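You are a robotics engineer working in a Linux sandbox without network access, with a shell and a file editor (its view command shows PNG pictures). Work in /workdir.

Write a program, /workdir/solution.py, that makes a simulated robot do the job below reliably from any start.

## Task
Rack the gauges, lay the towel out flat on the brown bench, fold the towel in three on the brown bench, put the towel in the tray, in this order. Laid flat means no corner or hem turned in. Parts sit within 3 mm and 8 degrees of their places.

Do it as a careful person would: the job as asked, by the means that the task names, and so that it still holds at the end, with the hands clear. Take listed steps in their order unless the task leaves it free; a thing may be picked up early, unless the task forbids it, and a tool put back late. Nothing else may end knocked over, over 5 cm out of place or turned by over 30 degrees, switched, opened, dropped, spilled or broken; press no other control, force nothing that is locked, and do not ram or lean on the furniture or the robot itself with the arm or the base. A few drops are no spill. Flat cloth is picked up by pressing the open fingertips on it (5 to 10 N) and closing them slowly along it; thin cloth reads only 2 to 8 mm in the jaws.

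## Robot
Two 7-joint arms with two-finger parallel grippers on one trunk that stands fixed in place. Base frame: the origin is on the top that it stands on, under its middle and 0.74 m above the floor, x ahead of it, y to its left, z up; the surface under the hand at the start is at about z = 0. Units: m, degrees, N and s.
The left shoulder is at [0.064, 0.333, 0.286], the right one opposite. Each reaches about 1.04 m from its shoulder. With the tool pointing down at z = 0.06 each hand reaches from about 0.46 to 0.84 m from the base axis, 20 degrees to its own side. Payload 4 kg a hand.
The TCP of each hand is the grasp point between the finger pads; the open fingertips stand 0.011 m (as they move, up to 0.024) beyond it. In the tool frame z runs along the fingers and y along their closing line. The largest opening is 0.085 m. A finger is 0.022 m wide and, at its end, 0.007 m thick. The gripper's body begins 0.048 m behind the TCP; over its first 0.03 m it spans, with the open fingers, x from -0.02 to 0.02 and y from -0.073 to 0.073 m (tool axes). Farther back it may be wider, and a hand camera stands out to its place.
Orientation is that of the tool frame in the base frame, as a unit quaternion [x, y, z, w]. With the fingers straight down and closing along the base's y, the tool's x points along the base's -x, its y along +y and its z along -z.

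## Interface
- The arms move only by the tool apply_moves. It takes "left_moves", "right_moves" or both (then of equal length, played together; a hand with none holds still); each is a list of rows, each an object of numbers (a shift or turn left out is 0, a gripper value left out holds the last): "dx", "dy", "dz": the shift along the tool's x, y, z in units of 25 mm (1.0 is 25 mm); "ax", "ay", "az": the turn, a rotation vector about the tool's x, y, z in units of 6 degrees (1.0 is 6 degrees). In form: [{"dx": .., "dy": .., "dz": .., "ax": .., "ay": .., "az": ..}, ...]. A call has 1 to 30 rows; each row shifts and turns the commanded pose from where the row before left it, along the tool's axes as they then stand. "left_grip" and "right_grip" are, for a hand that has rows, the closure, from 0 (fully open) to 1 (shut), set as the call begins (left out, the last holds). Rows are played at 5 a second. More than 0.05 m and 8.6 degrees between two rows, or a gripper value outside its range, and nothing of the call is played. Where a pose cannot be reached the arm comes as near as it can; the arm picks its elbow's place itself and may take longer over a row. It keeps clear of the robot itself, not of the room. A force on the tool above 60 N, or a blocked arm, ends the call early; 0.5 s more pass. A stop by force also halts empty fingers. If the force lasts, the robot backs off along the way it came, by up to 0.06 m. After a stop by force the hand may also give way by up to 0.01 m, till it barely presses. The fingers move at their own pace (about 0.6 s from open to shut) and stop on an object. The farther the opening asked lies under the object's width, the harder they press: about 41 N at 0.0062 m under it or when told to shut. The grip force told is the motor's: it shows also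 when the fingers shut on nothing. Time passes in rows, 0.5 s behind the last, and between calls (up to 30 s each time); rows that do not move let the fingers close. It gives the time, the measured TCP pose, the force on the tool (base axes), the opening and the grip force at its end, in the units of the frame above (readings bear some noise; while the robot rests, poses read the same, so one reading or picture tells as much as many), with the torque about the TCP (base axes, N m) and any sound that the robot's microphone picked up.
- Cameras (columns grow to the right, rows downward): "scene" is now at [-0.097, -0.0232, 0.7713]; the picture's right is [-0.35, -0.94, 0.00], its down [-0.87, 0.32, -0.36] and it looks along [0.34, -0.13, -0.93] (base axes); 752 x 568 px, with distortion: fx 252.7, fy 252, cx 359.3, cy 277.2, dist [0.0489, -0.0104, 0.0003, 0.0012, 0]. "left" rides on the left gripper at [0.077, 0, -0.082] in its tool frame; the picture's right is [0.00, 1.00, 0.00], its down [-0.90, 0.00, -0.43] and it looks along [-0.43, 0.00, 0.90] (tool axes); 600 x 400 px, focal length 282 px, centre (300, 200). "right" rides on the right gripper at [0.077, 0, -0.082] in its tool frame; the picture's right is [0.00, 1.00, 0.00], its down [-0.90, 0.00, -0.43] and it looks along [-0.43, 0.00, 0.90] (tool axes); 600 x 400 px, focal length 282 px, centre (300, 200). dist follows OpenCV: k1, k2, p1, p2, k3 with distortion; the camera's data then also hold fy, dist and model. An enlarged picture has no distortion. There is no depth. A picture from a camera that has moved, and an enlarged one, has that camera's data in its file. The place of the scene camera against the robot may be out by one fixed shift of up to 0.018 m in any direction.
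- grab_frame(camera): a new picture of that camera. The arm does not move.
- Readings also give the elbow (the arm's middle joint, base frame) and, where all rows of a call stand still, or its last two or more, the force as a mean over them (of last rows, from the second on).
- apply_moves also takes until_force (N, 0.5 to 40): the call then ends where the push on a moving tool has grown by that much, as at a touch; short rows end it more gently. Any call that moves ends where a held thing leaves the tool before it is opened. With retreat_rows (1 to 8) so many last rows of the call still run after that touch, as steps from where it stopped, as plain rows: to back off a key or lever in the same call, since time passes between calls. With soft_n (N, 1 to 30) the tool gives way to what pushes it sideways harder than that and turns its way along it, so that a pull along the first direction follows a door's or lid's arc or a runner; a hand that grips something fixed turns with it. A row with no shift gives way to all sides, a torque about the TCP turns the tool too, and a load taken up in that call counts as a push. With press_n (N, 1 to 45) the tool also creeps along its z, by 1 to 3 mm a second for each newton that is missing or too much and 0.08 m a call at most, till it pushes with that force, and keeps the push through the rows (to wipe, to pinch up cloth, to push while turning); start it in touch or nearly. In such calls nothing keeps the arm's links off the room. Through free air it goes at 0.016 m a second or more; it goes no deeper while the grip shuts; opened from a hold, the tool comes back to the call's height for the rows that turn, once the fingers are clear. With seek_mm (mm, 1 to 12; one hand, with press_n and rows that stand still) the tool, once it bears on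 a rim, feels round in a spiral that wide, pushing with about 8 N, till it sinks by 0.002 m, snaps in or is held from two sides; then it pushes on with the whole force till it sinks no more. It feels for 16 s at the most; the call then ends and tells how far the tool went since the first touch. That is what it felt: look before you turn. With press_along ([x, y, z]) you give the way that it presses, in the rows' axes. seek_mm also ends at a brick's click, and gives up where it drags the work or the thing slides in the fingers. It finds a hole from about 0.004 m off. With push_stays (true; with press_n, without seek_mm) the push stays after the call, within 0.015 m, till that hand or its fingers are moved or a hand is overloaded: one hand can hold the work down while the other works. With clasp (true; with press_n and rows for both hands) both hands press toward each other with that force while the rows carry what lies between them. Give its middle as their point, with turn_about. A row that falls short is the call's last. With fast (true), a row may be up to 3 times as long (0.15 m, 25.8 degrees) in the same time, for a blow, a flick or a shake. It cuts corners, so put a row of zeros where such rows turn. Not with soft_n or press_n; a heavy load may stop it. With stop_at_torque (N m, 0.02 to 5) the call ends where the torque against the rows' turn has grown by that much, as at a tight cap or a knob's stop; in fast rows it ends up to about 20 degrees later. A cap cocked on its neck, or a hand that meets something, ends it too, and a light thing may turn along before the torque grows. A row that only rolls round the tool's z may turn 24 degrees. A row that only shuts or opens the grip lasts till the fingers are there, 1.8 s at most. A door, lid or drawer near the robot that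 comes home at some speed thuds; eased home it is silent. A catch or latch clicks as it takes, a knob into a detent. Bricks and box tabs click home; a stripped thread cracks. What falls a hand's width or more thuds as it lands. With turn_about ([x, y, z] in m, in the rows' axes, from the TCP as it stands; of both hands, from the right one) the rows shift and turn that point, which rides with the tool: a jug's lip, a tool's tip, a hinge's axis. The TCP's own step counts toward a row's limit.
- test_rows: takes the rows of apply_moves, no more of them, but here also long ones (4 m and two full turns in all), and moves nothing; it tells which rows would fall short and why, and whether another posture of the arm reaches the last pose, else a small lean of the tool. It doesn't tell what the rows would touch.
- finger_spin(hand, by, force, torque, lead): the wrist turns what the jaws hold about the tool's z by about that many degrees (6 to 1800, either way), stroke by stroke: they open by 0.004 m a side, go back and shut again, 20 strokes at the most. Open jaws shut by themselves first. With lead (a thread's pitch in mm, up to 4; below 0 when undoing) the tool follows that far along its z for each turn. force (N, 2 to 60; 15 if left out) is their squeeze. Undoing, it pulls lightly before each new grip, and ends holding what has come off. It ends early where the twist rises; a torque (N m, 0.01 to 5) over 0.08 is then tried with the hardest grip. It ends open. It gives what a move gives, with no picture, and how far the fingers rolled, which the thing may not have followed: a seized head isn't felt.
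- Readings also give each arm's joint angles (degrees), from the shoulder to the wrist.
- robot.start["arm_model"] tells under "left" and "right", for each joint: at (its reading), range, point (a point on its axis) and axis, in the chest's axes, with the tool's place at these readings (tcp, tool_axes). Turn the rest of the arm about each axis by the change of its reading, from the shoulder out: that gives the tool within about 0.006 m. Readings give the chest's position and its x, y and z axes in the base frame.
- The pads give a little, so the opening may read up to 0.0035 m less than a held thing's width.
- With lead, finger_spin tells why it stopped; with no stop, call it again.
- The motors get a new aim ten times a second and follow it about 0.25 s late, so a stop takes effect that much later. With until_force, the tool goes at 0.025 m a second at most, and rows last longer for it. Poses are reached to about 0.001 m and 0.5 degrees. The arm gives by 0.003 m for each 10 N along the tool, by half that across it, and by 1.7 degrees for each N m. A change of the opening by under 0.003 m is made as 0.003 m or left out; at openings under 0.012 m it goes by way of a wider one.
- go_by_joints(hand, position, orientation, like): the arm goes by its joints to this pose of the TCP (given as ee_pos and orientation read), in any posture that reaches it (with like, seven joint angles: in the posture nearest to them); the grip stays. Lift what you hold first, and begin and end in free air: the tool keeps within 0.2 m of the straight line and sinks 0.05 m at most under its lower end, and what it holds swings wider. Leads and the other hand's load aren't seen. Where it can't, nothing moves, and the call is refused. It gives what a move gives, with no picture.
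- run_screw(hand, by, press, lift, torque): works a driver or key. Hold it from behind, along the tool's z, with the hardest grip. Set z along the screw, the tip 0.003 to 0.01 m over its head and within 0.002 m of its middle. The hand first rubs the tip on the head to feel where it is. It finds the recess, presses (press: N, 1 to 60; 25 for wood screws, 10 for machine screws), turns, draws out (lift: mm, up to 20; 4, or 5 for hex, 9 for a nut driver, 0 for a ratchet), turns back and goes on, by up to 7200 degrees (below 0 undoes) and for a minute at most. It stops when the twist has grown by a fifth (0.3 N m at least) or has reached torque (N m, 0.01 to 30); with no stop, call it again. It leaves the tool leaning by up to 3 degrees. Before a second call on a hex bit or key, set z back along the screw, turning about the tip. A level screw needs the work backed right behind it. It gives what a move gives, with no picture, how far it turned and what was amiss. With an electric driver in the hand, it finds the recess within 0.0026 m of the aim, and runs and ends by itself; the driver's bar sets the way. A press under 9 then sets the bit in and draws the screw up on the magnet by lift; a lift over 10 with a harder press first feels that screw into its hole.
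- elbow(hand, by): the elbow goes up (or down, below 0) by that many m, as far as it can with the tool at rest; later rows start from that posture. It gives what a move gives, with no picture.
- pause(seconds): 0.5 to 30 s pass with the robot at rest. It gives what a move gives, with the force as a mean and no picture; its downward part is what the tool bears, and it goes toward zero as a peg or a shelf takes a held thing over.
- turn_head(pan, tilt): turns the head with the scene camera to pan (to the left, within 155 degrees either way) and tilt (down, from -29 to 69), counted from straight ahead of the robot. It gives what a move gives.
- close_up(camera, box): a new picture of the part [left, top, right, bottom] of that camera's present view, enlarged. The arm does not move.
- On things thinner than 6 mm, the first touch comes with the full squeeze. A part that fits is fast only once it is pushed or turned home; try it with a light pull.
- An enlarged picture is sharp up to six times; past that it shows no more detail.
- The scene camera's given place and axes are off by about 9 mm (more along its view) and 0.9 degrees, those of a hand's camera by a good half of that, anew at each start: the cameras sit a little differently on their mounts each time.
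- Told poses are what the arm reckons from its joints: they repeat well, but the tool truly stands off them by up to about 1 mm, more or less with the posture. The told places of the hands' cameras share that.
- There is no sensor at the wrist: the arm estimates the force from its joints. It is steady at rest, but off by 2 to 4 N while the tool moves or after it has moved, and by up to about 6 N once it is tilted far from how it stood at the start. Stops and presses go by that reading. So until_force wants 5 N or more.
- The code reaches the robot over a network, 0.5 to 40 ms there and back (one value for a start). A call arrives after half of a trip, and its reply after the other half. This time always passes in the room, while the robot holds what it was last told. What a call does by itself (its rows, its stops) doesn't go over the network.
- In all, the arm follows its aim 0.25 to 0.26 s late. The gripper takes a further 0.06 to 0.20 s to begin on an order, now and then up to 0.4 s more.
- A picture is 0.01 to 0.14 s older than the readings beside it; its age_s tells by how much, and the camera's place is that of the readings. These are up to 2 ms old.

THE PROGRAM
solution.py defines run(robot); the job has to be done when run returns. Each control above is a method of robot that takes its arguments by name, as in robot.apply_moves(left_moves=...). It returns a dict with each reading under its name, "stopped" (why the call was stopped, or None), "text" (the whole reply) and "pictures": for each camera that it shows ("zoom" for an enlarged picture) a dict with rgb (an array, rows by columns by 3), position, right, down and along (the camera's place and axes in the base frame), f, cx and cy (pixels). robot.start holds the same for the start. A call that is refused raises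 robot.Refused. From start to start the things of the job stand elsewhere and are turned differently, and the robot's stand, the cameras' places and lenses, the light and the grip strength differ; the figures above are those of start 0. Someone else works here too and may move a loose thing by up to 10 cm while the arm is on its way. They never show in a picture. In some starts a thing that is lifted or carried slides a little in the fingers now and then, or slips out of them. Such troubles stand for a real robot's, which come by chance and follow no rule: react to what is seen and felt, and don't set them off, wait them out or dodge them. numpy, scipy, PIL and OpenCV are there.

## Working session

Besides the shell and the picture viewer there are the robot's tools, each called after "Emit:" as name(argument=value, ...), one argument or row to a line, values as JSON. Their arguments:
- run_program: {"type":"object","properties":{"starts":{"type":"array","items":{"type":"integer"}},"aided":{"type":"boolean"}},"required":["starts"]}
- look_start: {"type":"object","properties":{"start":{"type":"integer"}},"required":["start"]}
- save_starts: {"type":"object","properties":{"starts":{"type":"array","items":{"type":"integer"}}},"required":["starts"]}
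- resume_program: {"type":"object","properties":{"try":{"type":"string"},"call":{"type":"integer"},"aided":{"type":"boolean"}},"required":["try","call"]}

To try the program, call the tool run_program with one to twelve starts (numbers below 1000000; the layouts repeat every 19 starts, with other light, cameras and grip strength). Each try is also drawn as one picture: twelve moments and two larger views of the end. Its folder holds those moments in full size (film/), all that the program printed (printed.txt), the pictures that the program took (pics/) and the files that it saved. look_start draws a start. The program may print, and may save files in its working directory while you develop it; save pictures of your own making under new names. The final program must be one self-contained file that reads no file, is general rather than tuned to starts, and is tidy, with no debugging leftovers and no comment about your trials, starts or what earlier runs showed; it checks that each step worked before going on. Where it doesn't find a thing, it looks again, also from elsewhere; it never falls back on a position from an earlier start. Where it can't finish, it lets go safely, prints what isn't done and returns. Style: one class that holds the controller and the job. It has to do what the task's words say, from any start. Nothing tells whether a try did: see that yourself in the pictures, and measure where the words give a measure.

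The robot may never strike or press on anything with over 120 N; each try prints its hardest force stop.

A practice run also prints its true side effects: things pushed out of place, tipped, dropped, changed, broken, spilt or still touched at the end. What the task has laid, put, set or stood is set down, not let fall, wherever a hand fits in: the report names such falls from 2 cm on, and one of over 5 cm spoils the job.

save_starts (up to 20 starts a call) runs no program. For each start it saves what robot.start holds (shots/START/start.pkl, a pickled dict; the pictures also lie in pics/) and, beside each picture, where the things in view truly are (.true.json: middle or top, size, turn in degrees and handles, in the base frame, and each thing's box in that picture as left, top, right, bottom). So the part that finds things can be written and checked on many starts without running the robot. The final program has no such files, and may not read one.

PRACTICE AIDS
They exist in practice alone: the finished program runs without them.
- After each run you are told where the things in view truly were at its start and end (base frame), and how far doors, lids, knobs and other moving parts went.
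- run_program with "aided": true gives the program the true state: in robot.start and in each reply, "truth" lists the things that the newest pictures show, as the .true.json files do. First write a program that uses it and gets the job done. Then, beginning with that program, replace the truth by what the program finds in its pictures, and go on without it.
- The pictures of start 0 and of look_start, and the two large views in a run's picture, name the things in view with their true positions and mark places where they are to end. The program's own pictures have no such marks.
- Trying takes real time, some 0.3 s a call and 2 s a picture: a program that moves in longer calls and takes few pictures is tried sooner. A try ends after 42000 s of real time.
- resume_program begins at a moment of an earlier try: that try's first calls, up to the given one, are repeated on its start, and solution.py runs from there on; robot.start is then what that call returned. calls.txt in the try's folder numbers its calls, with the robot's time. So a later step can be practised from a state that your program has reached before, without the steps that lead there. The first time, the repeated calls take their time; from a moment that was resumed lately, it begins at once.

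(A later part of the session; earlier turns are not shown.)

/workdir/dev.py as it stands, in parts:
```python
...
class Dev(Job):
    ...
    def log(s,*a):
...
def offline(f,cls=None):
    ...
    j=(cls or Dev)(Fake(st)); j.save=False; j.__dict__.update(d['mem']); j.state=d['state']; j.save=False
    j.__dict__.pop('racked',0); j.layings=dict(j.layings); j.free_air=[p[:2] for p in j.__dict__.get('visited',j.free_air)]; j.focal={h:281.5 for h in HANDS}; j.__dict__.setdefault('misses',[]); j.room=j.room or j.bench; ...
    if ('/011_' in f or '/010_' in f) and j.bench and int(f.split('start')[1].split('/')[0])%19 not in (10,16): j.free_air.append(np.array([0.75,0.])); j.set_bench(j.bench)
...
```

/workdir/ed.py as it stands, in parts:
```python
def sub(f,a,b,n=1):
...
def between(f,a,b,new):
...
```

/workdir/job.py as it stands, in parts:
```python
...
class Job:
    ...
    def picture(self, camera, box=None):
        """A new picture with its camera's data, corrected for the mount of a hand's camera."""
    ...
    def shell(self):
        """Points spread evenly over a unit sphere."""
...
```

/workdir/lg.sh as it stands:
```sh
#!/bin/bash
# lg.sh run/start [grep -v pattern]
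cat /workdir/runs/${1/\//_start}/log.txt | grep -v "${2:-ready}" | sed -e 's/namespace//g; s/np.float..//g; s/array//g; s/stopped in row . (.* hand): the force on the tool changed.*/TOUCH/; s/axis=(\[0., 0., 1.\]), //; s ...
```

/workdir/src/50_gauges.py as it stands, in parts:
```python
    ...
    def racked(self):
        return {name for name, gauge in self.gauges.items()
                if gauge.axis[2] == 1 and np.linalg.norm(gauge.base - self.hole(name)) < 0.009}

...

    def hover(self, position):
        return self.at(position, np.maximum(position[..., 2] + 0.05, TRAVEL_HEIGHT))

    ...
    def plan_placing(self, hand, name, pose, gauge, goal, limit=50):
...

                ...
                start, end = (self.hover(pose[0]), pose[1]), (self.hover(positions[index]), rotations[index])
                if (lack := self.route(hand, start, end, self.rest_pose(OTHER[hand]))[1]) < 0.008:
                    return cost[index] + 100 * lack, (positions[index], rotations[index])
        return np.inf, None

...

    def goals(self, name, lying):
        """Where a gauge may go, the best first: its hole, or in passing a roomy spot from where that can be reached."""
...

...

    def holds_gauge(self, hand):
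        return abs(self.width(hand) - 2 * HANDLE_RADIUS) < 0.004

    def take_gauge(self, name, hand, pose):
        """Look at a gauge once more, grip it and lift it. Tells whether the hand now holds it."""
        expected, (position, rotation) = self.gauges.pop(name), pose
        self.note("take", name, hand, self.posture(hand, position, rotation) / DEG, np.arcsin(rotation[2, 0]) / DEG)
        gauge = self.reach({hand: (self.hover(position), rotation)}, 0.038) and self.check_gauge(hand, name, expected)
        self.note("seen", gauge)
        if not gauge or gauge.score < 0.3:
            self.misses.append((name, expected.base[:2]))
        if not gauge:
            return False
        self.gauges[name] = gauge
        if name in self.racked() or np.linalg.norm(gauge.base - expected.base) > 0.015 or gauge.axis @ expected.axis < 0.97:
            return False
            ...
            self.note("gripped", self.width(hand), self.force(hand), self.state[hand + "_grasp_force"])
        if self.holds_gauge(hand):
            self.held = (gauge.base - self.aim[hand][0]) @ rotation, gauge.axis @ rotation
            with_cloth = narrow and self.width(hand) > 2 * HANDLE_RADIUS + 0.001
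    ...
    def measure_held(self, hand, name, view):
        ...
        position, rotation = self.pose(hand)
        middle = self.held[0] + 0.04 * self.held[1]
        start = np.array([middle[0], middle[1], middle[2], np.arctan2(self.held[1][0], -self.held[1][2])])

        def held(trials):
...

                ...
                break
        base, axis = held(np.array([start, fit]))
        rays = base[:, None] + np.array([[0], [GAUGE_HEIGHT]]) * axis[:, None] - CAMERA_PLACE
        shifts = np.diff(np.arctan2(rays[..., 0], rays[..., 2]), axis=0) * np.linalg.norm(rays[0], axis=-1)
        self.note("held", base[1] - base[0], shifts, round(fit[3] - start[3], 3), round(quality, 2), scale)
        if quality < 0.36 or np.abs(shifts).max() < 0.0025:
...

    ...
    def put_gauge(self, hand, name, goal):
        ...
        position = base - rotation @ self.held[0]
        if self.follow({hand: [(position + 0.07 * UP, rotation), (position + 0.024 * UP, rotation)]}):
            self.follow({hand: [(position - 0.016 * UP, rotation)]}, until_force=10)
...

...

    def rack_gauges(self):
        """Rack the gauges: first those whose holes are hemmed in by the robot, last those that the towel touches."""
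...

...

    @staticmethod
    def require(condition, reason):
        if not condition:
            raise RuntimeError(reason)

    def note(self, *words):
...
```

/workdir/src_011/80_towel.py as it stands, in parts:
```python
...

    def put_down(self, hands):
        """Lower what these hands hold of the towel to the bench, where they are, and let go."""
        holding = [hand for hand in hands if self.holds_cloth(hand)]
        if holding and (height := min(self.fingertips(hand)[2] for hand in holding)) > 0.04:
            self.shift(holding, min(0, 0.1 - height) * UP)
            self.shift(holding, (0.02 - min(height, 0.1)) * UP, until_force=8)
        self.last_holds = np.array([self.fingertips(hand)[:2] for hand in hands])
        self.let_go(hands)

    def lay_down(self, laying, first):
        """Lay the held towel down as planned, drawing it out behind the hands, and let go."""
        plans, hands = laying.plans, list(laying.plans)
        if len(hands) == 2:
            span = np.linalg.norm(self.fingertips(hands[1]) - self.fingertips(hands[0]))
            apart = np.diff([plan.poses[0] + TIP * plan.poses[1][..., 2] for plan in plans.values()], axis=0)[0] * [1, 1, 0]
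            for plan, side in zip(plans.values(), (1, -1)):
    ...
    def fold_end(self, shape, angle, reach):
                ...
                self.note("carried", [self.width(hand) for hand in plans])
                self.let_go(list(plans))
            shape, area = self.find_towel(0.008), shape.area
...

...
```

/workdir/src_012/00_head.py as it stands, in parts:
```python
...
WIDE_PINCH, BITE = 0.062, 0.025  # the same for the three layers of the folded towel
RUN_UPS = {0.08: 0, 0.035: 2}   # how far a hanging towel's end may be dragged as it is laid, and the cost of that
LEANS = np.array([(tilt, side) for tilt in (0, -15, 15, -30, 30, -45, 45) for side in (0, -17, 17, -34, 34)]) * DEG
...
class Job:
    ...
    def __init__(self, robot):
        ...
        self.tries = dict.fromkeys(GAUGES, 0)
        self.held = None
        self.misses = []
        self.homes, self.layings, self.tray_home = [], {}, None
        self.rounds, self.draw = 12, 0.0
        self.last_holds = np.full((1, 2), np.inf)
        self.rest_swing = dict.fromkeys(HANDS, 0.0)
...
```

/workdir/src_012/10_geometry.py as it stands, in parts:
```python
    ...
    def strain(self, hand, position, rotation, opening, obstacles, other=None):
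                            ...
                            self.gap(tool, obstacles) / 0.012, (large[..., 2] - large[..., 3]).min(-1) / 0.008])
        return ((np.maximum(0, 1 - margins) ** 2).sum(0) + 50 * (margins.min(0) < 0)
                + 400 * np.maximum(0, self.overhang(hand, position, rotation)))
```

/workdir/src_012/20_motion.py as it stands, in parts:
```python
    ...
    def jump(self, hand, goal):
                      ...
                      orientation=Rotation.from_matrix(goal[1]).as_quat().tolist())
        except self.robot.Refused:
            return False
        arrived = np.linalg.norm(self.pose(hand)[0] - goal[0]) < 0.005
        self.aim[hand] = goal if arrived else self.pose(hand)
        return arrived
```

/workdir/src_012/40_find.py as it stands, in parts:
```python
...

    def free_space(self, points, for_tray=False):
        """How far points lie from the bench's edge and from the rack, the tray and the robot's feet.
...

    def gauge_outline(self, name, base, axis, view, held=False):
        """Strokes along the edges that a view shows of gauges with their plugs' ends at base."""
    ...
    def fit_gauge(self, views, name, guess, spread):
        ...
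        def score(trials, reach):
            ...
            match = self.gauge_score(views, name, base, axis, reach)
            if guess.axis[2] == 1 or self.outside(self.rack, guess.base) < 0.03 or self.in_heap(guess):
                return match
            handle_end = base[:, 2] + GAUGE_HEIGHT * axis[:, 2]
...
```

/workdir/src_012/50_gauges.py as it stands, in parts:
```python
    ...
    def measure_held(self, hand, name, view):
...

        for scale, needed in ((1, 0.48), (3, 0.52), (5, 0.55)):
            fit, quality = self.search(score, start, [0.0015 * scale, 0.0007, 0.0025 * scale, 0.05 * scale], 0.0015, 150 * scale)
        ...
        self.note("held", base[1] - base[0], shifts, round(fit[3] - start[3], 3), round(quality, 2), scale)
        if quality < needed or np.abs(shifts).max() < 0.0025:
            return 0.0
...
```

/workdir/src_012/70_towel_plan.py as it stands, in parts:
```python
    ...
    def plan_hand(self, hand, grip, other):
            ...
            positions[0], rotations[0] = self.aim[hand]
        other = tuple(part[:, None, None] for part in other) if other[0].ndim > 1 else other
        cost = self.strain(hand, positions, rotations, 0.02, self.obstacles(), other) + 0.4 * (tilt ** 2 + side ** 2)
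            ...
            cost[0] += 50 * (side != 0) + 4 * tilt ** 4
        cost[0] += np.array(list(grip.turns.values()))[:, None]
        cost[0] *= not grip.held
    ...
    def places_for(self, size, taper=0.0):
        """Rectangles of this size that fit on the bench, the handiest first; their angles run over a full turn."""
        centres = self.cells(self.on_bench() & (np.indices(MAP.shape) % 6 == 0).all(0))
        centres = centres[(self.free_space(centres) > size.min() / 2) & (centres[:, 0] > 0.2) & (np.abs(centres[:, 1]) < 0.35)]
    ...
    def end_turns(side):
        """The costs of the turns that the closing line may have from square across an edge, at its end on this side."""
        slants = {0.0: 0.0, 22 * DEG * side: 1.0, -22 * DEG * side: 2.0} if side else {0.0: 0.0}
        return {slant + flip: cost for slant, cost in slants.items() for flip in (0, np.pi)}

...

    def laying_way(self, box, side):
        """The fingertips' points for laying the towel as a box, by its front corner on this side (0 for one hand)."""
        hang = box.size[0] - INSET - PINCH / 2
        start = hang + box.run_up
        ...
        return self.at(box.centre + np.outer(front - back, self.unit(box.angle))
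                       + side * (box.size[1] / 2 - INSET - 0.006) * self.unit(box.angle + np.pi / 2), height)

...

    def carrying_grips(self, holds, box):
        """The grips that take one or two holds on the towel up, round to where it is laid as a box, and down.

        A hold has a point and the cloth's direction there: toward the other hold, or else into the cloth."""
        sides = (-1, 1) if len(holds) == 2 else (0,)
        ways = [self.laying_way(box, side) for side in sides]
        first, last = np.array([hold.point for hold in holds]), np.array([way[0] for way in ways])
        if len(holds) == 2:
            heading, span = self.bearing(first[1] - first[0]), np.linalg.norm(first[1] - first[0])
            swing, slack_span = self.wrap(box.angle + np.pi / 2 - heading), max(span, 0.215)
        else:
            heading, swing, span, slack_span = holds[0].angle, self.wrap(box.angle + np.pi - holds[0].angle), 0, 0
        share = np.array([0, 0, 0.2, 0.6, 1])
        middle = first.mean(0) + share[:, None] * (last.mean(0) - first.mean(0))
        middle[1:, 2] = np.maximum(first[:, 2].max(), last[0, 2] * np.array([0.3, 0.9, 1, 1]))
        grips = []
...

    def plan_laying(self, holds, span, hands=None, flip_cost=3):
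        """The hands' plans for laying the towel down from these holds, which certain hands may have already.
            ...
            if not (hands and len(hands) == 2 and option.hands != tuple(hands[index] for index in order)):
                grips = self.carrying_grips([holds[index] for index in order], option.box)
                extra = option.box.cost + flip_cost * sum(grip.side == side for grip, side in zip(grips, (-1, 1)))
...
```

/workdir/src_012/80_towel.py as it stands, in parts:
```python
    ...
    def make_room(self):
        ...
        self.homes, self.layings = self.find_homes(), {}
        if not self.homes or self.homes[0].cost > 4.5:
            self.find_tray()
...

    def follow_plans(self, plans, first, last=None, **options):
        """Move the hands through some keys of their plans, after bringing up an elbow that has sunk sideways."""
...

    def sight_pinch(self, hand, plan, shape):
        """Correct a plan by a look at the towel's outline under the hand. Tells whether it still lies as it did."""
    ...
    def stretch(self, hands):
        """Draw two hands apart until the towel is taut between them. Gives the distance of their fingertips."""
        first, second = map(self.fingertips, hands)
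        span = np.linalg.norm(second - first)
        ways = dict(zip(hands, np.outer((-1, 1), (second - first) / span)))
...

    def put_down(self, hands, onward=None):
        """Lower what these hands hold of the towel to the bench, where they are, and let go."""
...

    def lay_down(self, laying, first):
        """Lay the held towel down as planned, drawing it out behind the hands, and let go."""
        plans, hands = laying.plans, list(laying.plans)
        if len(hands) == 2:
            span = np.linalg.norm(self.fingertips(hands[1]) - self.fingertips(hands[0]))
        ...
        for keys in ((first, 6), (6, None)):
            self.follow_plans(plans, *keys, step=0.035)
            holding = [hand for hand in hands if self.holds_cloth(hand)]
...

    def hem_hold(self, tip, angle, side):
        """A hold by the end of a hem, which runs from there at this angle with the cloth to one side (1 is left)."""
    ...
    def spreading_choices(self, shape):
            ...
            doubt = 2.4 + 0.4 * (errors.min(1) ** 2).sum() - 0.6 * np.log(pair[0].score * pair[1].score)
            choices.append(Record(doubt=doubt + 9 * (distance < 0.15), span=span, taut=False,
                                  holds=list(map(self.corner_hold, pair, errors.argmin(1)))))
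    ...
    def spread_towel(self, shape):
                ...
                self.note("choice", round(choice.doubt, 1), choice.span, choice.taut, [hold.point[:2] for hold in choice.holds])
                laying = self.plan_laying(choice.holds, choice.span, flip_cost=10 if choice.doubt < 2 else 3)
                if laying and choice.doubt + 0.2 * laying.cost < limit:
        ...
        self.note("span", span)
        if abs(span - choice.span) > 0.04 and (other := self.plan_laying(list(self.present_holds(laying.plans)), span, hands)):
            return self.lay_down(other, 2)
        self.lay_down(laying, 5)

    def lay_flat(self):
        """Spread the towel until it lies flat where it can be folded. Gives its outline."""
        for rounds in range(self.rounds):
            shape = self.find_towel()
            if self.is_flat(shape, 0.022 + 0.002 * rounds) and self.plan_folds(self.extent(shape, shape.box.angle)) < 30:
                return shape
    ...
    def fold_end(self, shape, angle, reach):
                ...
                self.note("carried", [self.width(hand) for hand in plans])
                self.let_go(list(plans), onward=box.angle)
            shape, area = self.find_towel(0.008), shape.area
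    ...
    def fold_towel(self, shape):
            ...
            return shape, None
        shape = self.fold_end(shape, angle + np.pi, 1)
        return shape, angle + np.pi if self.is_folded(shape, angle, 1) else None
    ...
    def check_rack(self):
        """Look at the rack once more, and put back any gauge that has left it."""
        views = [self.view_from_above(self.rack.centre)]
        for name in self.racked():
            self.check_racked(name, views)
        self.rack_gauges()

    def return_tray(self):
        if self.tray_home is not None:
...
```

```bash
cd /workdir && cp src_012/50_gauges.py src/50_gauges.py && python3 - <<'E'
from ed import *
H,G,M,F,GA,P,T='src/00_head.py','src/10_geometry.py','src/20_motion.py','src/40_find.py','src/50_gauges.py','src/70_towel_plan.py','src/80_towel.py'
sub(H,'''        self.held = None
        self.misses = []
''','''        self.held = None
        self.misses, self.refusals, self.askew = [], [], set()
''')
sub(H,'''        self.rounds, self.draw = 12, 0.0
''','')
sub(G,'''        return ((np.maximum(0, 1 - margins) ** 2).sum(0) + 50 * (margins.min(0) < 0)
''','''        refused = sum((np.linalg.norm((position - place)[..., :2], axis=-1) < 0.04) & ((rotation * axes).sum((-1, -2)) > 2.75)
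                      for who, place, axes in self.refusals if who == hand)
        return ((np.maximum(0, 1 - margins) ** 2).sum(0) + 50 * (margins.min(0) < 0) + 3 * refused
''')
sub(M,'''        except self.robot.Refused:
            return False
''','''        except self.robot.Refused:
            self.refusals.append((hand, *goal))
            return False
''')
sub(F,'''            if guess.axis[2] == 1 or self.outside(self.rack, guess.base) < 0.03 or self.in_heap(guess):
''','''            if guess.axis[2] == 1 or self.outside(self.rack, self.ends(guess)).min() < 0.005 or self.in_heap(guess):
''')
sub(F,'''    def gauge_outline(''','''    @staticmethod
    def ends(gauge):
        return gauge.base + np.array([[0], [GAUGE_HEIGHT]]) * gauge.axis

    def gauge_outline(''')
sub(GA,'''                if gauge.axis[2] == 1 and np''','''                if name not in self.askew and gauge.axis[2] == 1 and np''')
sub(GA,'''    def hover(self''','''    def end_grips(self, gauge):
        """Poses in which the fingers can shut on the two ends of a lying gauge."""
        turns, tilts, asides = np.array(list(product((-90, 90), (0, -20, 20, -35, 35), (0, -0.006, 0.006)))).T
        heading, middle = self.bearing(gauge.axis), self.ends(gauge).mean(0)
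        rotations = self.attitude(heading + turns * DEG, tilts * DEG)
        level = RACK_HEIGHT * (self.outside(self.rack, middle) < 0) + 0.011 * np.abs(np.sin(tilts * DEG))
        return self.at(middle[:2] + np.outer(asides, self.unit(heading + np.pi / 2)), level) - TIP * rotations[..., 2], rotations

    def hover(self''')
sub(GA,'''                if (lack := self.route(hand, start, end, self.rest_pose(OTHER[hand]))[1]) < 0.008:
                    return cost[index] + 100 * lack, (positions''','''                stops, lack = self.route(hand, start, end, self.rest_pose(OTHER[hand]))
                if lack < 0.008:
                    return cost[index] + 100 * lack + len(stops) - 1, (positions''')
between(GA,'''    def goals(self''','''    def holds_gauge(''','''    def room_at(self, name, places):
        """How much room a gauge would have at these places on the bench."""
        things = np.concatenate([self.obstacles(name), self.fixed_balls(), np.c_[self.heap, 0 * self.heap]])
        return np.minimum(self.gap(np.c_[places, np.zeros(len(places))][:, None], things), self.free_space(places))

    def goals(self, name, lying):
        """Where a gauge may go, the best first: its hole, or in passing a roomy spot from where that can be reached."""
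        home = Record(place=self.hole(name), standing=True, final=True)
        yield home
        places = self.at(self.bench_places(20), 0.0)
        reach = np.abs([np.linalg.norm(places[:, :2] - self.shoulder[hand][:2], axis=1) - 0.47 for hand in HANDS])
        places = places[np.argsort(reach.min(0) + 0.5 * reach.max(0) - 8 * np.minimum(self.room_at(name, places), 0.08))[:10]]
        for place in places:
            if self.plan_carry(name, Record(base=place, axis=UP), home):
                yield Record(place=place, standing=True, final=False)
        for place in places if lying else []:
            yield Record(place=place, standing=False, final=False)

    def approach_gauge(self, name, hand, pose, opening):
        """Go above a pose and look for the gauge there, first as a whole and then closely.

        Tells whether it is still loose and where it was taken to be."""
        expected = self.gauges.pop(name)
        gauge = (self.reach({hand: (self.hover(pose[0]), pose[1])}, opening)
                 and self.find_gauge([self.picture(hand)], name, self.grid_around(expected.base, 0.14)))
        if gauge:
            gauge = self.fit_gauge([self.close_look(hand, self.ends(gauge)[:, None] + 0.025 * self.shell())], name, gauge, 0.002)
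        self.note("seen", gauge)
        if not gauge or gauge.score < 0.3:
            self.misses.append((name, expected.base[:2]))
        if not gauge or gauge.score < 0.14:
            return False
        self.gauges[name] = gauge
        return name not in self.racked() and np.linalg.norm(gauge.base - expected.base) < 0.015 and gauge.axis @ expected.axis > 0.97

    def shut_at(self, hand, pose, opening=None):
        """Go down to a pose and shut the fingers, unless something is in the way."""
        self.follow({hand: [(pose[0] + 0.05 * UP, pose[1])]}, opening=opening)
        self.follow({hand: [pose]}, until_force=8)
        if self.pose(hand)[0][2] < pose[0][2] + 0.006:
            self.hold([hand], opening=0.0)
        self.note("gripped", self.width(hand), self.pose(hand)[0] - pose[0], self.force(hand), self.state[hand + "_grasp_force"])

    def free_gauge(self, name):
        """Take a lying gauge that is hemmed in by its two ends, and lay it down nearby where there is more room."""
        (positions, rotations), middle = self.end_grips(self.gauges[name]), self.ends(self.gauges[name]).mean(0)
        ways, options = self.at(np.concatenate([reach * self.unit(HEADINGS) for reach in (0.08, 0.13)]), 0.0), []
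        cramped = 100 * np.maximum(0, 0.07 - self.room_at(name, self.at(middle + ways, 0.0)))
        for hand in HANDS:
            cost = self.grip_cost(hand, name, positions, rotations, 0.068) + self.random.random(len(positions))
            best = cost.argmin()
            onward = cramped + self.grip_cost(hand, name, positions[best] + ways, np.tile(rotations[best], (len(ways), 1, 1)), 0.068)
            options.append((cost[best] + onward.min(), hand, best, ways[onward.argmin()]))
        cost, hand, best, way = min(options, key=lambda option: option[0])
        self.note("free", name, round(cost, 1), hand, best, way)
        if cost > 50:
            del self.gauges[name]
        elif self.approach_gauge(name, hand, (positions[best], rotations[best]), 0.076):
            gauge, rotation = self.gauges[name], rotations[best]
            position = self.end_grips(gauge)[0][best]
            self.shut_at(hand, (position, rotation))
            if abs(self.width(hand) - GAUGE_HEIGHT) < 0.006:
                self.rise([hand], step=0.015)
                self.follow({hand: [(self.hover(position + way), rotation), (position + way + 0.02 * UP, rotation)]}, step=0.025)
                self.shift([hand], -0.045 * UP, until_force=8)
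                gauge.base = gauge.base + self.aim[hand][0] - position
            self.hold([hand], 2, opening=0.076)
            self.rise([hand])

''')
between(GA,'''    def take_gauge(''','''        if self.holds_gauge(hand):
            self.held''','''    def take_gauge(self, name, hand, pose):
        """Look at a gauge once more, grip it and lift it. Tells whether the hand now holds it."""
        self.note("take", name, hand, self.posture(hand, *pose) / DEG, np.arcsin(pose[1][2, 0]) / DEG)
        if not self.approach_gauge(name, hand, pose, 0.038):
            return False
        gauge = self.gauges[name]
        self.tries[name] += 1
        positions, rotations = (array.reshape(-1, *array.shape[2:]) for array in self.grips(gauge))
        best = (rotations * pose[1]).sum((1, 2)).argmax()
        rotation, narrow = rotations[best], self.in_heap(gauge) and gauge.axis[2] == 1
        self.shut_at(hand, (positions[best], rotation), 0.021 if narrow else None)
''')
between(GA,'''        for scale, needed in''','''        base, axis = held(np.array([start, fit]))''','''        fit, quality = self.search(score, start, [0.002, 0.0007, 0.003, 0.06], 0.0015, 200)
''')
sub(GA,'round(quality, 2), scale)','round(quality, 2), 1)')
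sub(GA,'if quality < needed or','if quality < 0.48 or')
sub(GA,'''        middle = self.held[0] + 0.04 * self.held[1]
        start = np.array([middle[0], middle[1], middle[2], np.arctan2(self.held[1][0], -self.held[1][2])])
''','''        start = np.r_[self.held[0] + 0.04 * self.held[1], np.arctan2(self.held[1][0], -self.held[1][2])]
''')
between(GA,'''        if self.follow({hand: [(position + 0.07''','''    def rack_gauges(''','''        if self.follow({hand: [(position + 0.07 * UP, rotation), (position + 0.03 * UP, rotation)]}):
            self.follow({hand: [(position - 0.016 * UP, rotation)]}, until_force=10)
        self.note("down", self.pose(hand)[0] - position, self.force(hand), self.state["stopped"])
        if goal.final and self.holds_gauge(hand) and self.in_hand(hand).base[2] > base[2] + 0.006:
            self.hold([hand], 2, press_n=9, seek_mm=5, press_along=(-UP @ rotation).tolist())
            self.note("seek", self.pose(hand)[0] - position, self.force(hand), self.state["stopped"])
        down = self.holds_gauge(hand) and self.in_hand(hand).base[2] < base[2] + (0.006 if goal.final else 0.028)
        if down:
            self.gauges[name] = Record(base=base, axis=UP if goal.standing else self.in_hand(hand).axis)
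            self.hold([hand], opening=0.032)
        self.rise([hand], step=0.025)
        return down

    def check_seated(self, hand, name):
        """Look closely at a gauge that was let go in its hole. Unless it stands squarely there, it is to be taken again."""
        hole = self.hole(name)
        view = self.close_look(hand, hole + 0.03 * UP + 0.04 * self.shell())

        def score(trials, reach):
            return self.edge_score(view, self.gauge_outline(name, self.at(trials, HOLE_FLOOR), UP, view), reach, False)

        fit, quality = self.search(score, hole[:2], [0.002, 0.002], 0.0015, 80)
        self.note("seated?", name, fit - hole[:2], round(quality, 2))
        if (quality < 0.27 or np.linalg.norm(fit - hole[:2]) > 0.004) and self.tries[name] < 6:
            self.askew.add(name)

    def rack_gauge(self, name):
        """One attempt at taking a gauge to its hole, or to a spot from where that can be done."""
        gauge = self.gauges[name]
        lying = gauge.axis[2] < 0.8
        plans = ((self.plan_carry(name, gauge, goal), goal) for goal in self.goals(name, lying))
        plan, planned = next((pair for pair in plans if pair[0]), (None, None))
        self.note("plan", name, planned)
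        if not plan:
            self.misses.append((name, gauge.base[:2]))
            if lying:
                self.free_gauge(name)
            else:
                del self.gauges[name]
        taken = plan and self.take_gauge(name, *plan)
        self.askew.discard(name)
        if not taken:
            return
        hand = plan[0]
        for goal in chain([planned] * 2, self.goals(name, lying)):
            if self.put_gauge(hand, name, goal):
                if goal.final:
                    self.check_seated(hand, name)
                return
            if not self.holds_gauge(hand):
                self.gauges = {other: self.gauges[other] for other in self.racked() - {name}}
                return
        self.require(False, f"the {name} gauge can't be put down anywhere")

''')
sub(F,'''    def free_space(''','''    def bench_places(self, spacing):
        """Points all over the bench, so many cells apart."""
        return self.cells(self.on_bench() & (np.indices(MAP.shape) % spacing == 0).all(0))

    def free_space(''')
sub(P,'self.cells(self.on_bench() & (np.indices(MAP.shape) % 6 == 0).all(0))','self.bench_places(6)')
between(T,'''        views = [self.view_from_above(self.rack.centre)]''','''        self.rack_gauges()

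    def return''','''        view = self.view_from_above(self.rack.centre)
        for name in self.racked():
            gauge = self.fit_gauge([view], name, Record(base=self.hole(name), axis=UP), 0.003)
            self.note("racked?", name, gauge.base - self.hole(name), round(gauge.score, 2))
            in_sight = self.sample(view, view.free, gauge.base + np.linspace(0.02, 0.06, 5)[:, None] * UP).all()
            if in_sight and (gauge.score < 0.15 or np.linalg.norm(gauge.base - self.hole(name)) > 0.014):
                del self.gauges[name]
''')
# towel planning
between(P,'''        other = tuple(part[:, None, None]''','''        cost[0] += np.array(list(grip''','''        other = tuple(np.reshape(part, (-1, 1, 1) + shape) for part, shape in zip(other, ((3,), (3, 3))))
        obstacles = self.obstacles()
        cost = self.strain(hand, positions, rotations, 0.02, obstacles, other)
        if grip.points[0, 2] < 0.1:
            cost[0] = (self.strain(hand, positions[0], rotations[0], 0.036, obstacles, (other[0][0], other[1][0]))
                       + 0.5 * self.strain(hand, self.hover(positions[0]), rotations[0], 0.036, obstacles,
                                           (self.hover(other[0][0]), other[1][0])) + 50 * (side != 0) + 4 * tilt ** 4)
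        cost += 0.4 * (tilt ** 2 + side ** 2)
''')
sub(P,'''        slants = {0.0: 0.0, 22 * DEG * side: 1.0, -22 * DEG * side: 2.0} if side else {0.0: 0.0}
        return {slant + flip: cost''','''        slants = {0: 0.0, 22: 1.0, -22: 2.0, 35: 2.0} if side else {0: 0.0}
        return {slant * side * DEG + flip: cost''')
sub(P,'''    def laying_way(self, box, side):
        """The fingertips' points for laying the towel as a box, by its front corner on this side (0 for one hand)."""
''','''    def laying_way(self, box, side, apart=None):
        """The fingertips' points for laying the towel as a box, by its front corner on this side (0 for one hand)."""
        apart = apart or box.size[1] - 2 * INSET - 0.012
''')
sub(P,'side * (box.size[1] / 2 - INSET - 0.006) * self.unit','side * apart / 2 * self.unit')
sub(P,'def carrying_grips(self, holds, box):','def carrying_grips(self, holds, box, taut):')
sub(P,'''        A hold has a point and the cloth's direction there: toward the other hold, or else into the cloth."""
        sides = (-1, 1) if len(holds) == 2 else (0,)
        ways = [self.laying_way(box, side) for side in sides]
        first, last = np.array([hold.point for hold in holds]), np.array([way[0] for way in ways])
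        if len(holds) == 2:
            heading, span = self.bearing(first[1] - first[0]), np.linalg.norm(first[1] - first[0])
            swing, slack_span = self.wrap(box.angle + np.pi / 2 - heading), max(span, 0.215)
        else:
            heading, swing, span, slack_span = holds[0].angle, self.wrap(box.angle + np.pi - holds[0].angle), 0, 0
''','''        A hold has a point and the cloth's direction there: toward the other hold, or else into the cloth.
        Holds with the cloth taut between them keep their distance."""
        first = np.array([hold.point for hold in holds])
        span = np.linalg.norm(first[-1] - first[0])
        if len(holds) == 2:
            sides, heading = (-1, 1), self.bearing(first[1] - first[0])
            swing = self.wrap(box.angle + np.pi / 2 - heading)
        else:
            sides, heading, swing = (0,), holds[0].angle, self.wrap(box.angle + np.pi - holds[0].angle)
        ways = [self.laying_way(box, side, span if taut else None) for side in sides]
        last, slack_span = np.array([way[0] for way in ways]), span if taut else max(span, 0.215)
''')
sub(P,'def plan_laying(self, holds, span, hands=None, flip_cost=3):','def plan_laying(self, holds, span, hands=None, taut=True, flip_cost=3):')
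sub(P,'for index in order], option.box)','for index in order], option.box, taut)')
# towel handling
between(T,'''    def follow_plans(''','''    def sight_pinch(''','''    def raise_elbows(self, hands):
        """Bring up an elbow that has sunk sideways."""
        for hand in hands:
            if np.linalg.norm(self.placed(hand, self.posture(hand, *self.pose(hand)))[2] - self.state[hand + "_elbow"]) > 0.08:
                self.call("elbow", hand=hand, by=0.15)
                self.note("raised", hand, self.state[hand + "_joint angles"])

    def follow_plans(self, plans, first, last=None, **options):
        """Move the hands through some keys of their plans. Tells whether they got to the end."""
        self.raise_elbows(plans)
        return self.follow({hand: list(zip(*plan.poses))[first:last] for hand, plan in plans.items()}, **options)

    def let_go(self, hands):
        """Open the fingers and lift them clear."""
        self.hold(hands, 2, opening=PINCH + 0.008)
        self.shift(hands, 0.04 * UP, step=0.02)
        self.rise(hands)

''')
sub(T,'''        first, second = map(self.fingertips, hands)
''','''        self.raise_elbows(hands)
        first, second = map(self.fingertips, hands)
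''')
between(T,'''    def put_down(''','''    def lay_down(''','''    def put_down(self, hands):
        """Lower what these hands hold to the nearest free part of the bench, if it is still in the air, and let go."""
        holding = [hand for hand in hands if self.holds_cloth(hand)]
        tips = np.array([self.fingertips(hand) for hand in holding or hands])
        if holding and (height := tips[:, 2].min()) > 0.05:
            places = self.bench_places(10)
            ways = places - tips.mean(0)[:2]
            way = ways[(np.linalg.norm(ways, axis=1) - 3 * np.minimum(self.free_space(places), 0.15)).argmin()]
            self.shift(holding, self.at(way, 0.0))
            self.shift(holding, min(0, 0.1 - height) * UP)
            self.shift(holding, (0.02 - min(height, 0.1)) * UP, until_force=8)
        self.last_holds = np.array([self.fingertips(hand)[:2] for hand in hands])
        self.let_go(hands)

''')
sub(T,'''        """Lay the held towel down as planned, drawing it out behind the hands, and let go."""''','''        """Lay the held towel down as planned, drawing it out behind the hands, and let go.

        If one of two hands loses it, or they can't go on together, one hand lays it down alone."""''')
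between(T,'''            self.follow_plans(plans, *keys, step=0.035)''','''    def hem_hold(''','''            done = self.follow_plans(plans, *keys, step=0.035)
            holding = [hand for hand in hands if self.holds_cloth(hand)]
            self.note("laid", [(self.width(hand), self.force(hand)) for hand in hands], [self.aim[hand][0] for hand in hands])
            if not done or holding != hands:
                break
        if len(hands) == 2 and holding and self.fingertips(holding[0])[2] > 0.1:
            hand = max(holding, key=lambda hand: self.slack(hand, *self.aim[hand]))
            self.note("alone", hand)
            self.hold([OTHER[hand]], 2, opening=PINCH)
            self.rest([OTHER[hand]], OPENING)
            hands = [hand]
            if alone := self.plan_laying(list(self.present_holds({hand: plans[hand]})), 0.0, hands):
                return self.lay_down(alone, 2)
        self.put_down(hands)

''')
sub(T,'doubt + 9 * (distance < 0.15), span=span','doubt + 9 * (distance < 0.15) + (span == SPANS[-1]), span=span')
sub(T,'self.plan_laying(choice.holds, choice.span, flip_cost=','self.plan_laying(choice.holds, choice.span, taut=choice.taut, flip_cost=')
sub(T,'''        if abs(span - choice.span) > 0.04 and (other := self.plan_laying(list(self.present_holds(laying.plans)), span, hands)):
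            return self.lay_down(other, 2)
''','''        if stretched := self.plan_laying(list(self.present_holds(laying.plans)), span, hands):
            return self.lay_down(stretched, 2)
''')
sub(T,'''        for rounds in range(self.rounds):
            shape = self.find_towel()
            if self.is_flat(shape, 0.022 + 0.002 * rounds) and''','''        for attempt in range(24):
            shape = self.find_towel()
            if self.is_flat(shape, min(0.022 + 0.002 * attempt, 0.04)) and''')
sub(T,'self.let_go(list(plans), onward=box.angle)','self.let_go(list(plans))')
sub(T,'shape = self.fold_end(shape, angle + np.pi, 1)','shape = self.fold_end(shape, angle + np.pi, 1.045)')
sub('dev.py',"j.__dict__.setdefault('misses',[]);","j.__dict__.setdefault('misses',[]); j.refusals=list(j.refusals); j.askew=set(j.askew);")
E
./build.sh && grep -n "fold_end\|def fold_grips" -A1 src/80_towel.py | head -20; cat > t_home3.py <<'E'
from t_seq import *
for run in sys.argv[1:]:
    v,n,_=notes(run)[0]; j,vs=load(run,v,n); j.note=lambda *a:0; t=time.time()
    H=j.find_homes()
    print(run,int(run[4:])%19,len(H),[(h.centre.round(2).tolist(),round(h.angle/DEG),round(float(h.cost),1),round(1000*h.room)) for h in H[:4]],'%.0fs'%(time.time()-t),flush=True)
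E
python3 t_home3.py 012/78 012/79 012/82 012/86 012/87 012/91 012/92 012/93 012/94
```

```text
315:    def fold_end(self, shape, angle, reach):
316-        """Fold the towel's back end, as seen along this angle, forward by a share of its length. Gives its new outline."""
--
344:        shape = self.fold_end(shape, angle, 2 / 3)
345-        if not self.is_folded(shape, angle, 2):
--
347:        shape = self.fold_end(shape, angle + np.pi, 1.045)
348-        return shape, angle + np.pi if self.is_folded(shape, angle, 1) else None
012/78 2 17 [([0.31, 0.16], 90, 1.6, 31), ([0.35, 0.16], 90, 1.6, 31), ([0.35, 0.2], 90, 2.7, 31), ([0.3, 0.16], 255, 2.8, 30)] 30s
012/79 3 7 [([0.3, 0.2], 90, 4.2, 11), ([0.34, 0.2], 90, 4.3, 14), ([0.27, 0.2], 90, 4.5, 12), ([0.37, 0.2], 90, 4.6, 11)] 8s
012/82 6 23 [([0.28, -0.04], 90, 0.6, 38), ([0.28, -0.08], 90, 0.7, 32), ([0.31, -0.04], 90, 0.8, 36), ([0.3, -0.05], 255, 0.8, 25)] 18s
012/86 10 16 [([0.35, 0.04], 135, 0.8, 31), ([0.29, 0.07], 120, 1.0, 28), ([0.3, 0.03], 120, 1.0, 24), ([0.33, 0.07], 135, 1.1, 33)] 15s
012/87 11 9 [([0.31, 0.16], 90, 1.6, 29), ([0.35, 0.16], 90, 1.6, 29), ([0.3, 0.16], 255, 3.1, 21), ([0.28, 0.17], 90, 3.8, 28)] 12s
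012/91 15 12 [([0.31, 0.21], 90, 2.9, 29), ([0.35, 0.21], 90, 2.9, 29), ([0.28, 0.21], 90, 3.1, 27), ([0.3, 0.21], 255, 3.6, 25)] 16s
012/92 16 24 [([0.42, -0.03], 90, 0.2, 32), ([0.42, 0.08], 90, 0.5, 32), ([0.42, -0.07], 90, 0.6, 32), ([0.46, -0.01], 90, 0.8, 64)] 24s
012/93 17 11 [([0.31, 0.21], 90, 2.9, 27), ([0.35, 0.21], 90, 2.9, 27), ([0.28, 0.21], 90, 3.1, 27), ([0.28, 0.21], 255, 4.7, 18)] 18s
012/94 18 18 [([0.31, 0.16], 90, 1.6, 31), ([0.35, 0.16], 90, 1.6, 31), ([0.31, 0.2], 90, 2.5, 36), ([0.35, 0.2], 90, 2.7, 31)] 31s
```

```bash
cd /workdir && python3 - <<'E'
from ed import *
H,T='src/00_head.py','src/80_towel.py'
sub(H,'''RUN_UPS =''','''FOLDS = (2 / 3, 1.045)          # how far each end is carried, as a share of the length that the towel then has
RUN_UPS =''')
sub(T,'self.fold_end(shape, angle, 2 / 3)','self.fold_end(shape, angle, FOLDS[0])')
sub(T,'angle + np.pi, 1.045)','angle + np.pi, FOLDS[1])')
sub(T,'self.homes[0].cost > 4.5','self.homes[0].cost > 3.8')
E
./build.sh; (python3 t_stow.py 012/91:84 012/93:76 2>&1 | cut -c1-200 &  python3 t_mock.py 012/94 2>&1 | sed 's/np.float..//g; s/array//g' | cut -c1-150 | tail -32; wait)
```

```text
== 012/91:84 packet [0.253  0.1934] -151 tray [0.1919 0.5907] -170
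[807s w38 c366 v1] tray options 95 [(np.float64(inf), array([0.1919, 0.5907])), (np.float64(inf), array([0.0119, 0.5007])), (np.float64(inf), array([0.0119, 0.5307]))]
   False inf 38s None
== 012/93:76 packet [0.2508 0.2014] -151 tray [0.2567 0.5896] -177
[870s w13 c359 v1] tray options 117 [(np.float64(15.5), array([0.0767, 0.5296])), (np.float64(inf), array([0.2567, 0.5896])), (np.float64(inf), array([-0.0133,  0.5296]))]
  slide left -0.1 [0.0854 0.5386 0.0404] [-0.09 -0.03 -0.18 -0.06]
   True 12.8 15s [('left', 35), ('right', -35)]
('flat?', ([0.4352, 0.2769]), (0.00913936068850657), (0.008519745372681744), (0.01243471464763507))
('FLAT',)
('fold', ([0.4352, 0.2769]), (0.1), [('left', 0), ('right', 0)])
('pinched', [(0.005, 30), (0.005, 30)])
('carried', [0.005, 0.005])
('folded?', 2, ([0.2958, 0.2822]), (0.018452251289845647), (0.0051623219057123524), (0.999))
('fold', ([0.2958, 0.2822]), (1.6), [('right', -22), ('left', 0)])
('pinched', [(0.005, 30), (0.005, 30)])
('carried', [0.005, 0.005])
('folded?', 1, ([0.1566, 0.287 ]), (0.009762127889307293), (0.006546524532660832), (0.999))
('tray options', 106, [((4.0), ([0.3112, 0.3866])), ((4.0), ([0.3412, 0.3866])), ((4.5), ([0.3112, 0.4166]))])
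('slide', 'left', ([[ 0.065, -0.09 ],
       [ 0.09 , -0.18 ]]), (0.0), ([0.2912, 0.4613, 0.0416]))
('tray', ([0., 0., 0.]), 0.5, (0.57))
('rim', 0.005, ([-0.5, -0.2, -1.4]))
('slid', 0.005, ([-0.5, -0.2, -1.4]))
('stow', (1.2), [('right', 0), ('left', 0)])
('pinched', [(0.005, 30), (0.005, 30)])
('carried', [0.005, 0.005])
('racked?', 'orange', ([ 0.0031, -0.0021,  0.    ]), (0.46))
('racked?', 'red', ([-0.,  0.,  0.]), (-0.0))
('racked?', 'blue', ([-0., -0.,  0.]), (-0.0))
('racked?', 'black', ([ 0.0018, -0.0018,  0.    ]), (0.52))
('racked?', 'white', ([ 0.0028, -0.0028,  0.    ]), (0.4))
('racked?', 'green', ([0., 0., 0.]), (-0.0))
('gauges done',)
('slide', 'left', ([[-0.025,  0.09 ],
       [-0.09 ,  0.18 ]]), (0.0), ([0.2475, 0.4921, 0.0416]))
('tray', ([0., 0., 0.]), 0.5, (0.57))
('rim', 0.005, ([-0.5, -0.2, -1.4]))
('slid', 0.005, ([-0.5, -0.2, -1.4]))
Done.
```

```bash
cd /workdir && sed -n '160,166p' runs/012_start85/calls.txt; cat > solution.py <<'E'
import sys; sys.path.insert(0,'/workdir')
from dev import *
def run(robot):
    j=Dev(robot)
    j.attempt(j.get_ready); j.attempt(j.rack_gauges); j.log('done')
E
```

```text
160 347.9 s apply_moves
161 350.2 s apply_moves
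162 350.9 s apply_moves
163 352.0 s apply_moves
164 374.8 s go_by_joints
165 378.1 s go_by_joints
166 379.3 s apply_moves
```

Emit:
resume_program(
  try="012_start85",
  call=141,
)

```text
start 85: the program ran to its end; ended at 407 s after 61 calls; force stops 0; side effects: none; picture: runs/013_start85/film.png
truly, at the start (base frame, m): red plug gauge middle [0.228, -0.331, 0.03], turned 75.0 degrees; green plug gauge middle [0.36, -0.725, 0.03], turned -27.0 degrees; blue plug gauge middle [0.367, -0.241, 0.03], turned -100.0 degrees; white plug gauge middle [0.404, -0.614, 0.03], turned -99.0 degrees; orange plug gauge middle [0.353, -0.319, 0.03], turned 153.0 degrees; black plug gauge middle [0.362, -0.528, 0.03], turned -139.0 degrees; towel middle [0.314, -0.196, 0.019], its own corners [[0.337, -0.302, 0.006], [0.267, -0.216, 0.003], [0.281, -0.205, 0.04], [0.464, -0.085, 0.003]], 31% lying open; brown bench top [0.145, -0.17, 0.0], turned 90.0 degrees; tray top [0.279, 0.11, 0.004], turned 89.0 degrees; blue tray middle [0.279, 0.11, 0.018], turned 89.0 degrees
truly, at the end (base frame, m): red plug gauge middle [0.235, -0.653, 0.036], turned 25.0 degrees; green plug gauge middle [0.235, -0.609, 0.036], turned -28.0 degrees; blue plug gauge middle [0.235, -0.566, 0.036], turned -105.0 degrees; white plug gauge middle [0.235, -0.52, 0.036], turned -151.0 degrees; orange plug gauge middle [0.235, -0.473, 0.036], turned 160.0 degrees; black plug gauge middle [0.235, -0.422, 0.036], turned 176.0 degrees; towel middle [0.317, -0.209, 0.017], its own corners [[0.384, -0.367, 0.003], [0.269, -0.219, 0.003], [0.282, -0.205, 0.042], [0.467, -0.085, 0.003]], 38% lying open; brown bench top [0.145, -0.17, 0.0], turned 90.0 degrees; tray top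 [0.279, 0.11, 0.004], turned 89.0 degrees; blue tray middle [0.279, 0.11, 0.018], turned 89.0 degrees
```

```bash
cd /workdir; ls runs | tail -3; W=190 ./lg.sh 013/85 "floor" | head -40
```

```text
012_start93
012_start94
013_start85
[318s c28 v14] plan blue None
[318s c28 v14] free blue 0.2 right 4 [0.08 0. 0. ]
[352s c33 v16] seen (base=([ 0.296, -0.476, 0.012]), axis=([-0.129, 0.989 , -0.071 ]), score=(0.509))
[358s c36 v16] gripped 0.060 [ 0.000 0.000 -0. ] [ 1.6 2.1 -1.2] 22.6
[366s c41 v16] plan blue (place=([ 0.233, -0.564, 0.006 ]), standing=True, final=True)
[366s c41 v16] take blue right [ 19.005 45.939 134.361 -78.814 39.940 0.459] -39.999
[372s c46 v18] seen (base=([ 0.394, -0.471, 0.014]), axis=([-0.330, 0.935, -0.127 ]), score=(0.614))
[372s c46 v18] plan blue (place=([ 0.233, -0.564, 0.006 ]), standing=True, final=True)
[372s c46 v18] take blue right [ 28.710 54.401 138.501 -91.776 49.151 -163.060] 50.0
[384s c49 v20] seen (base=([ 0.393, -0.469, 0.012]), axis=([-0.313, 0.948, -0.037]), score=(0.487))
[386s c50 v20] elbow off right 0.129 [53.5, 48.5, 34.2, 139.1, 74.2, 25.3, -173.6]
[389s c51 v20] elbow off right 0.244 [65.0, 67.8, 50.7, 138.4, 54.4, 2.4, -159.4]
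[390s c52 v20] elbow off right 0.249 [65.7, 68.5, 51.3, 138.6, 54.2, 1.5, -159.8]
[390s c52 v20] gripped 0.013 [-0.000 0. -0.000] [ 3.1 2. -0.6] 23.0
[392s c53 v20] elbow off right 0.17 [66.8, 40.6, 53.8, 139.0, 50.0, 24.3, -139.9]
[401s c56 v21] held [ 0.000 0.000 -0.000] [[0.000 0.000]] -0.016 0.59 1
[401s c56 v21] hole [0.001 0.001] 0.28
[404s c58 v21] down [-0.000 -0.000 0.004 ] [ 1.3 -2.7 -0.5] TOUCH
[407s c61 v22] seated? blue [-0.000 -0.000] 0.43
[407s c61 v22] gauges done
[407s c61 v22] done
```

```bash
cd /workdir && cp -r src src_014 && cat > solution.py <<'E'
import sys; sys.path.insert(0,'/workdir')
from dev import *
def run(robot):
    j=Dev(robot); j.run(); j.log('done')
E
cp solution.py wrapper.py
```

```text
(no output)
```

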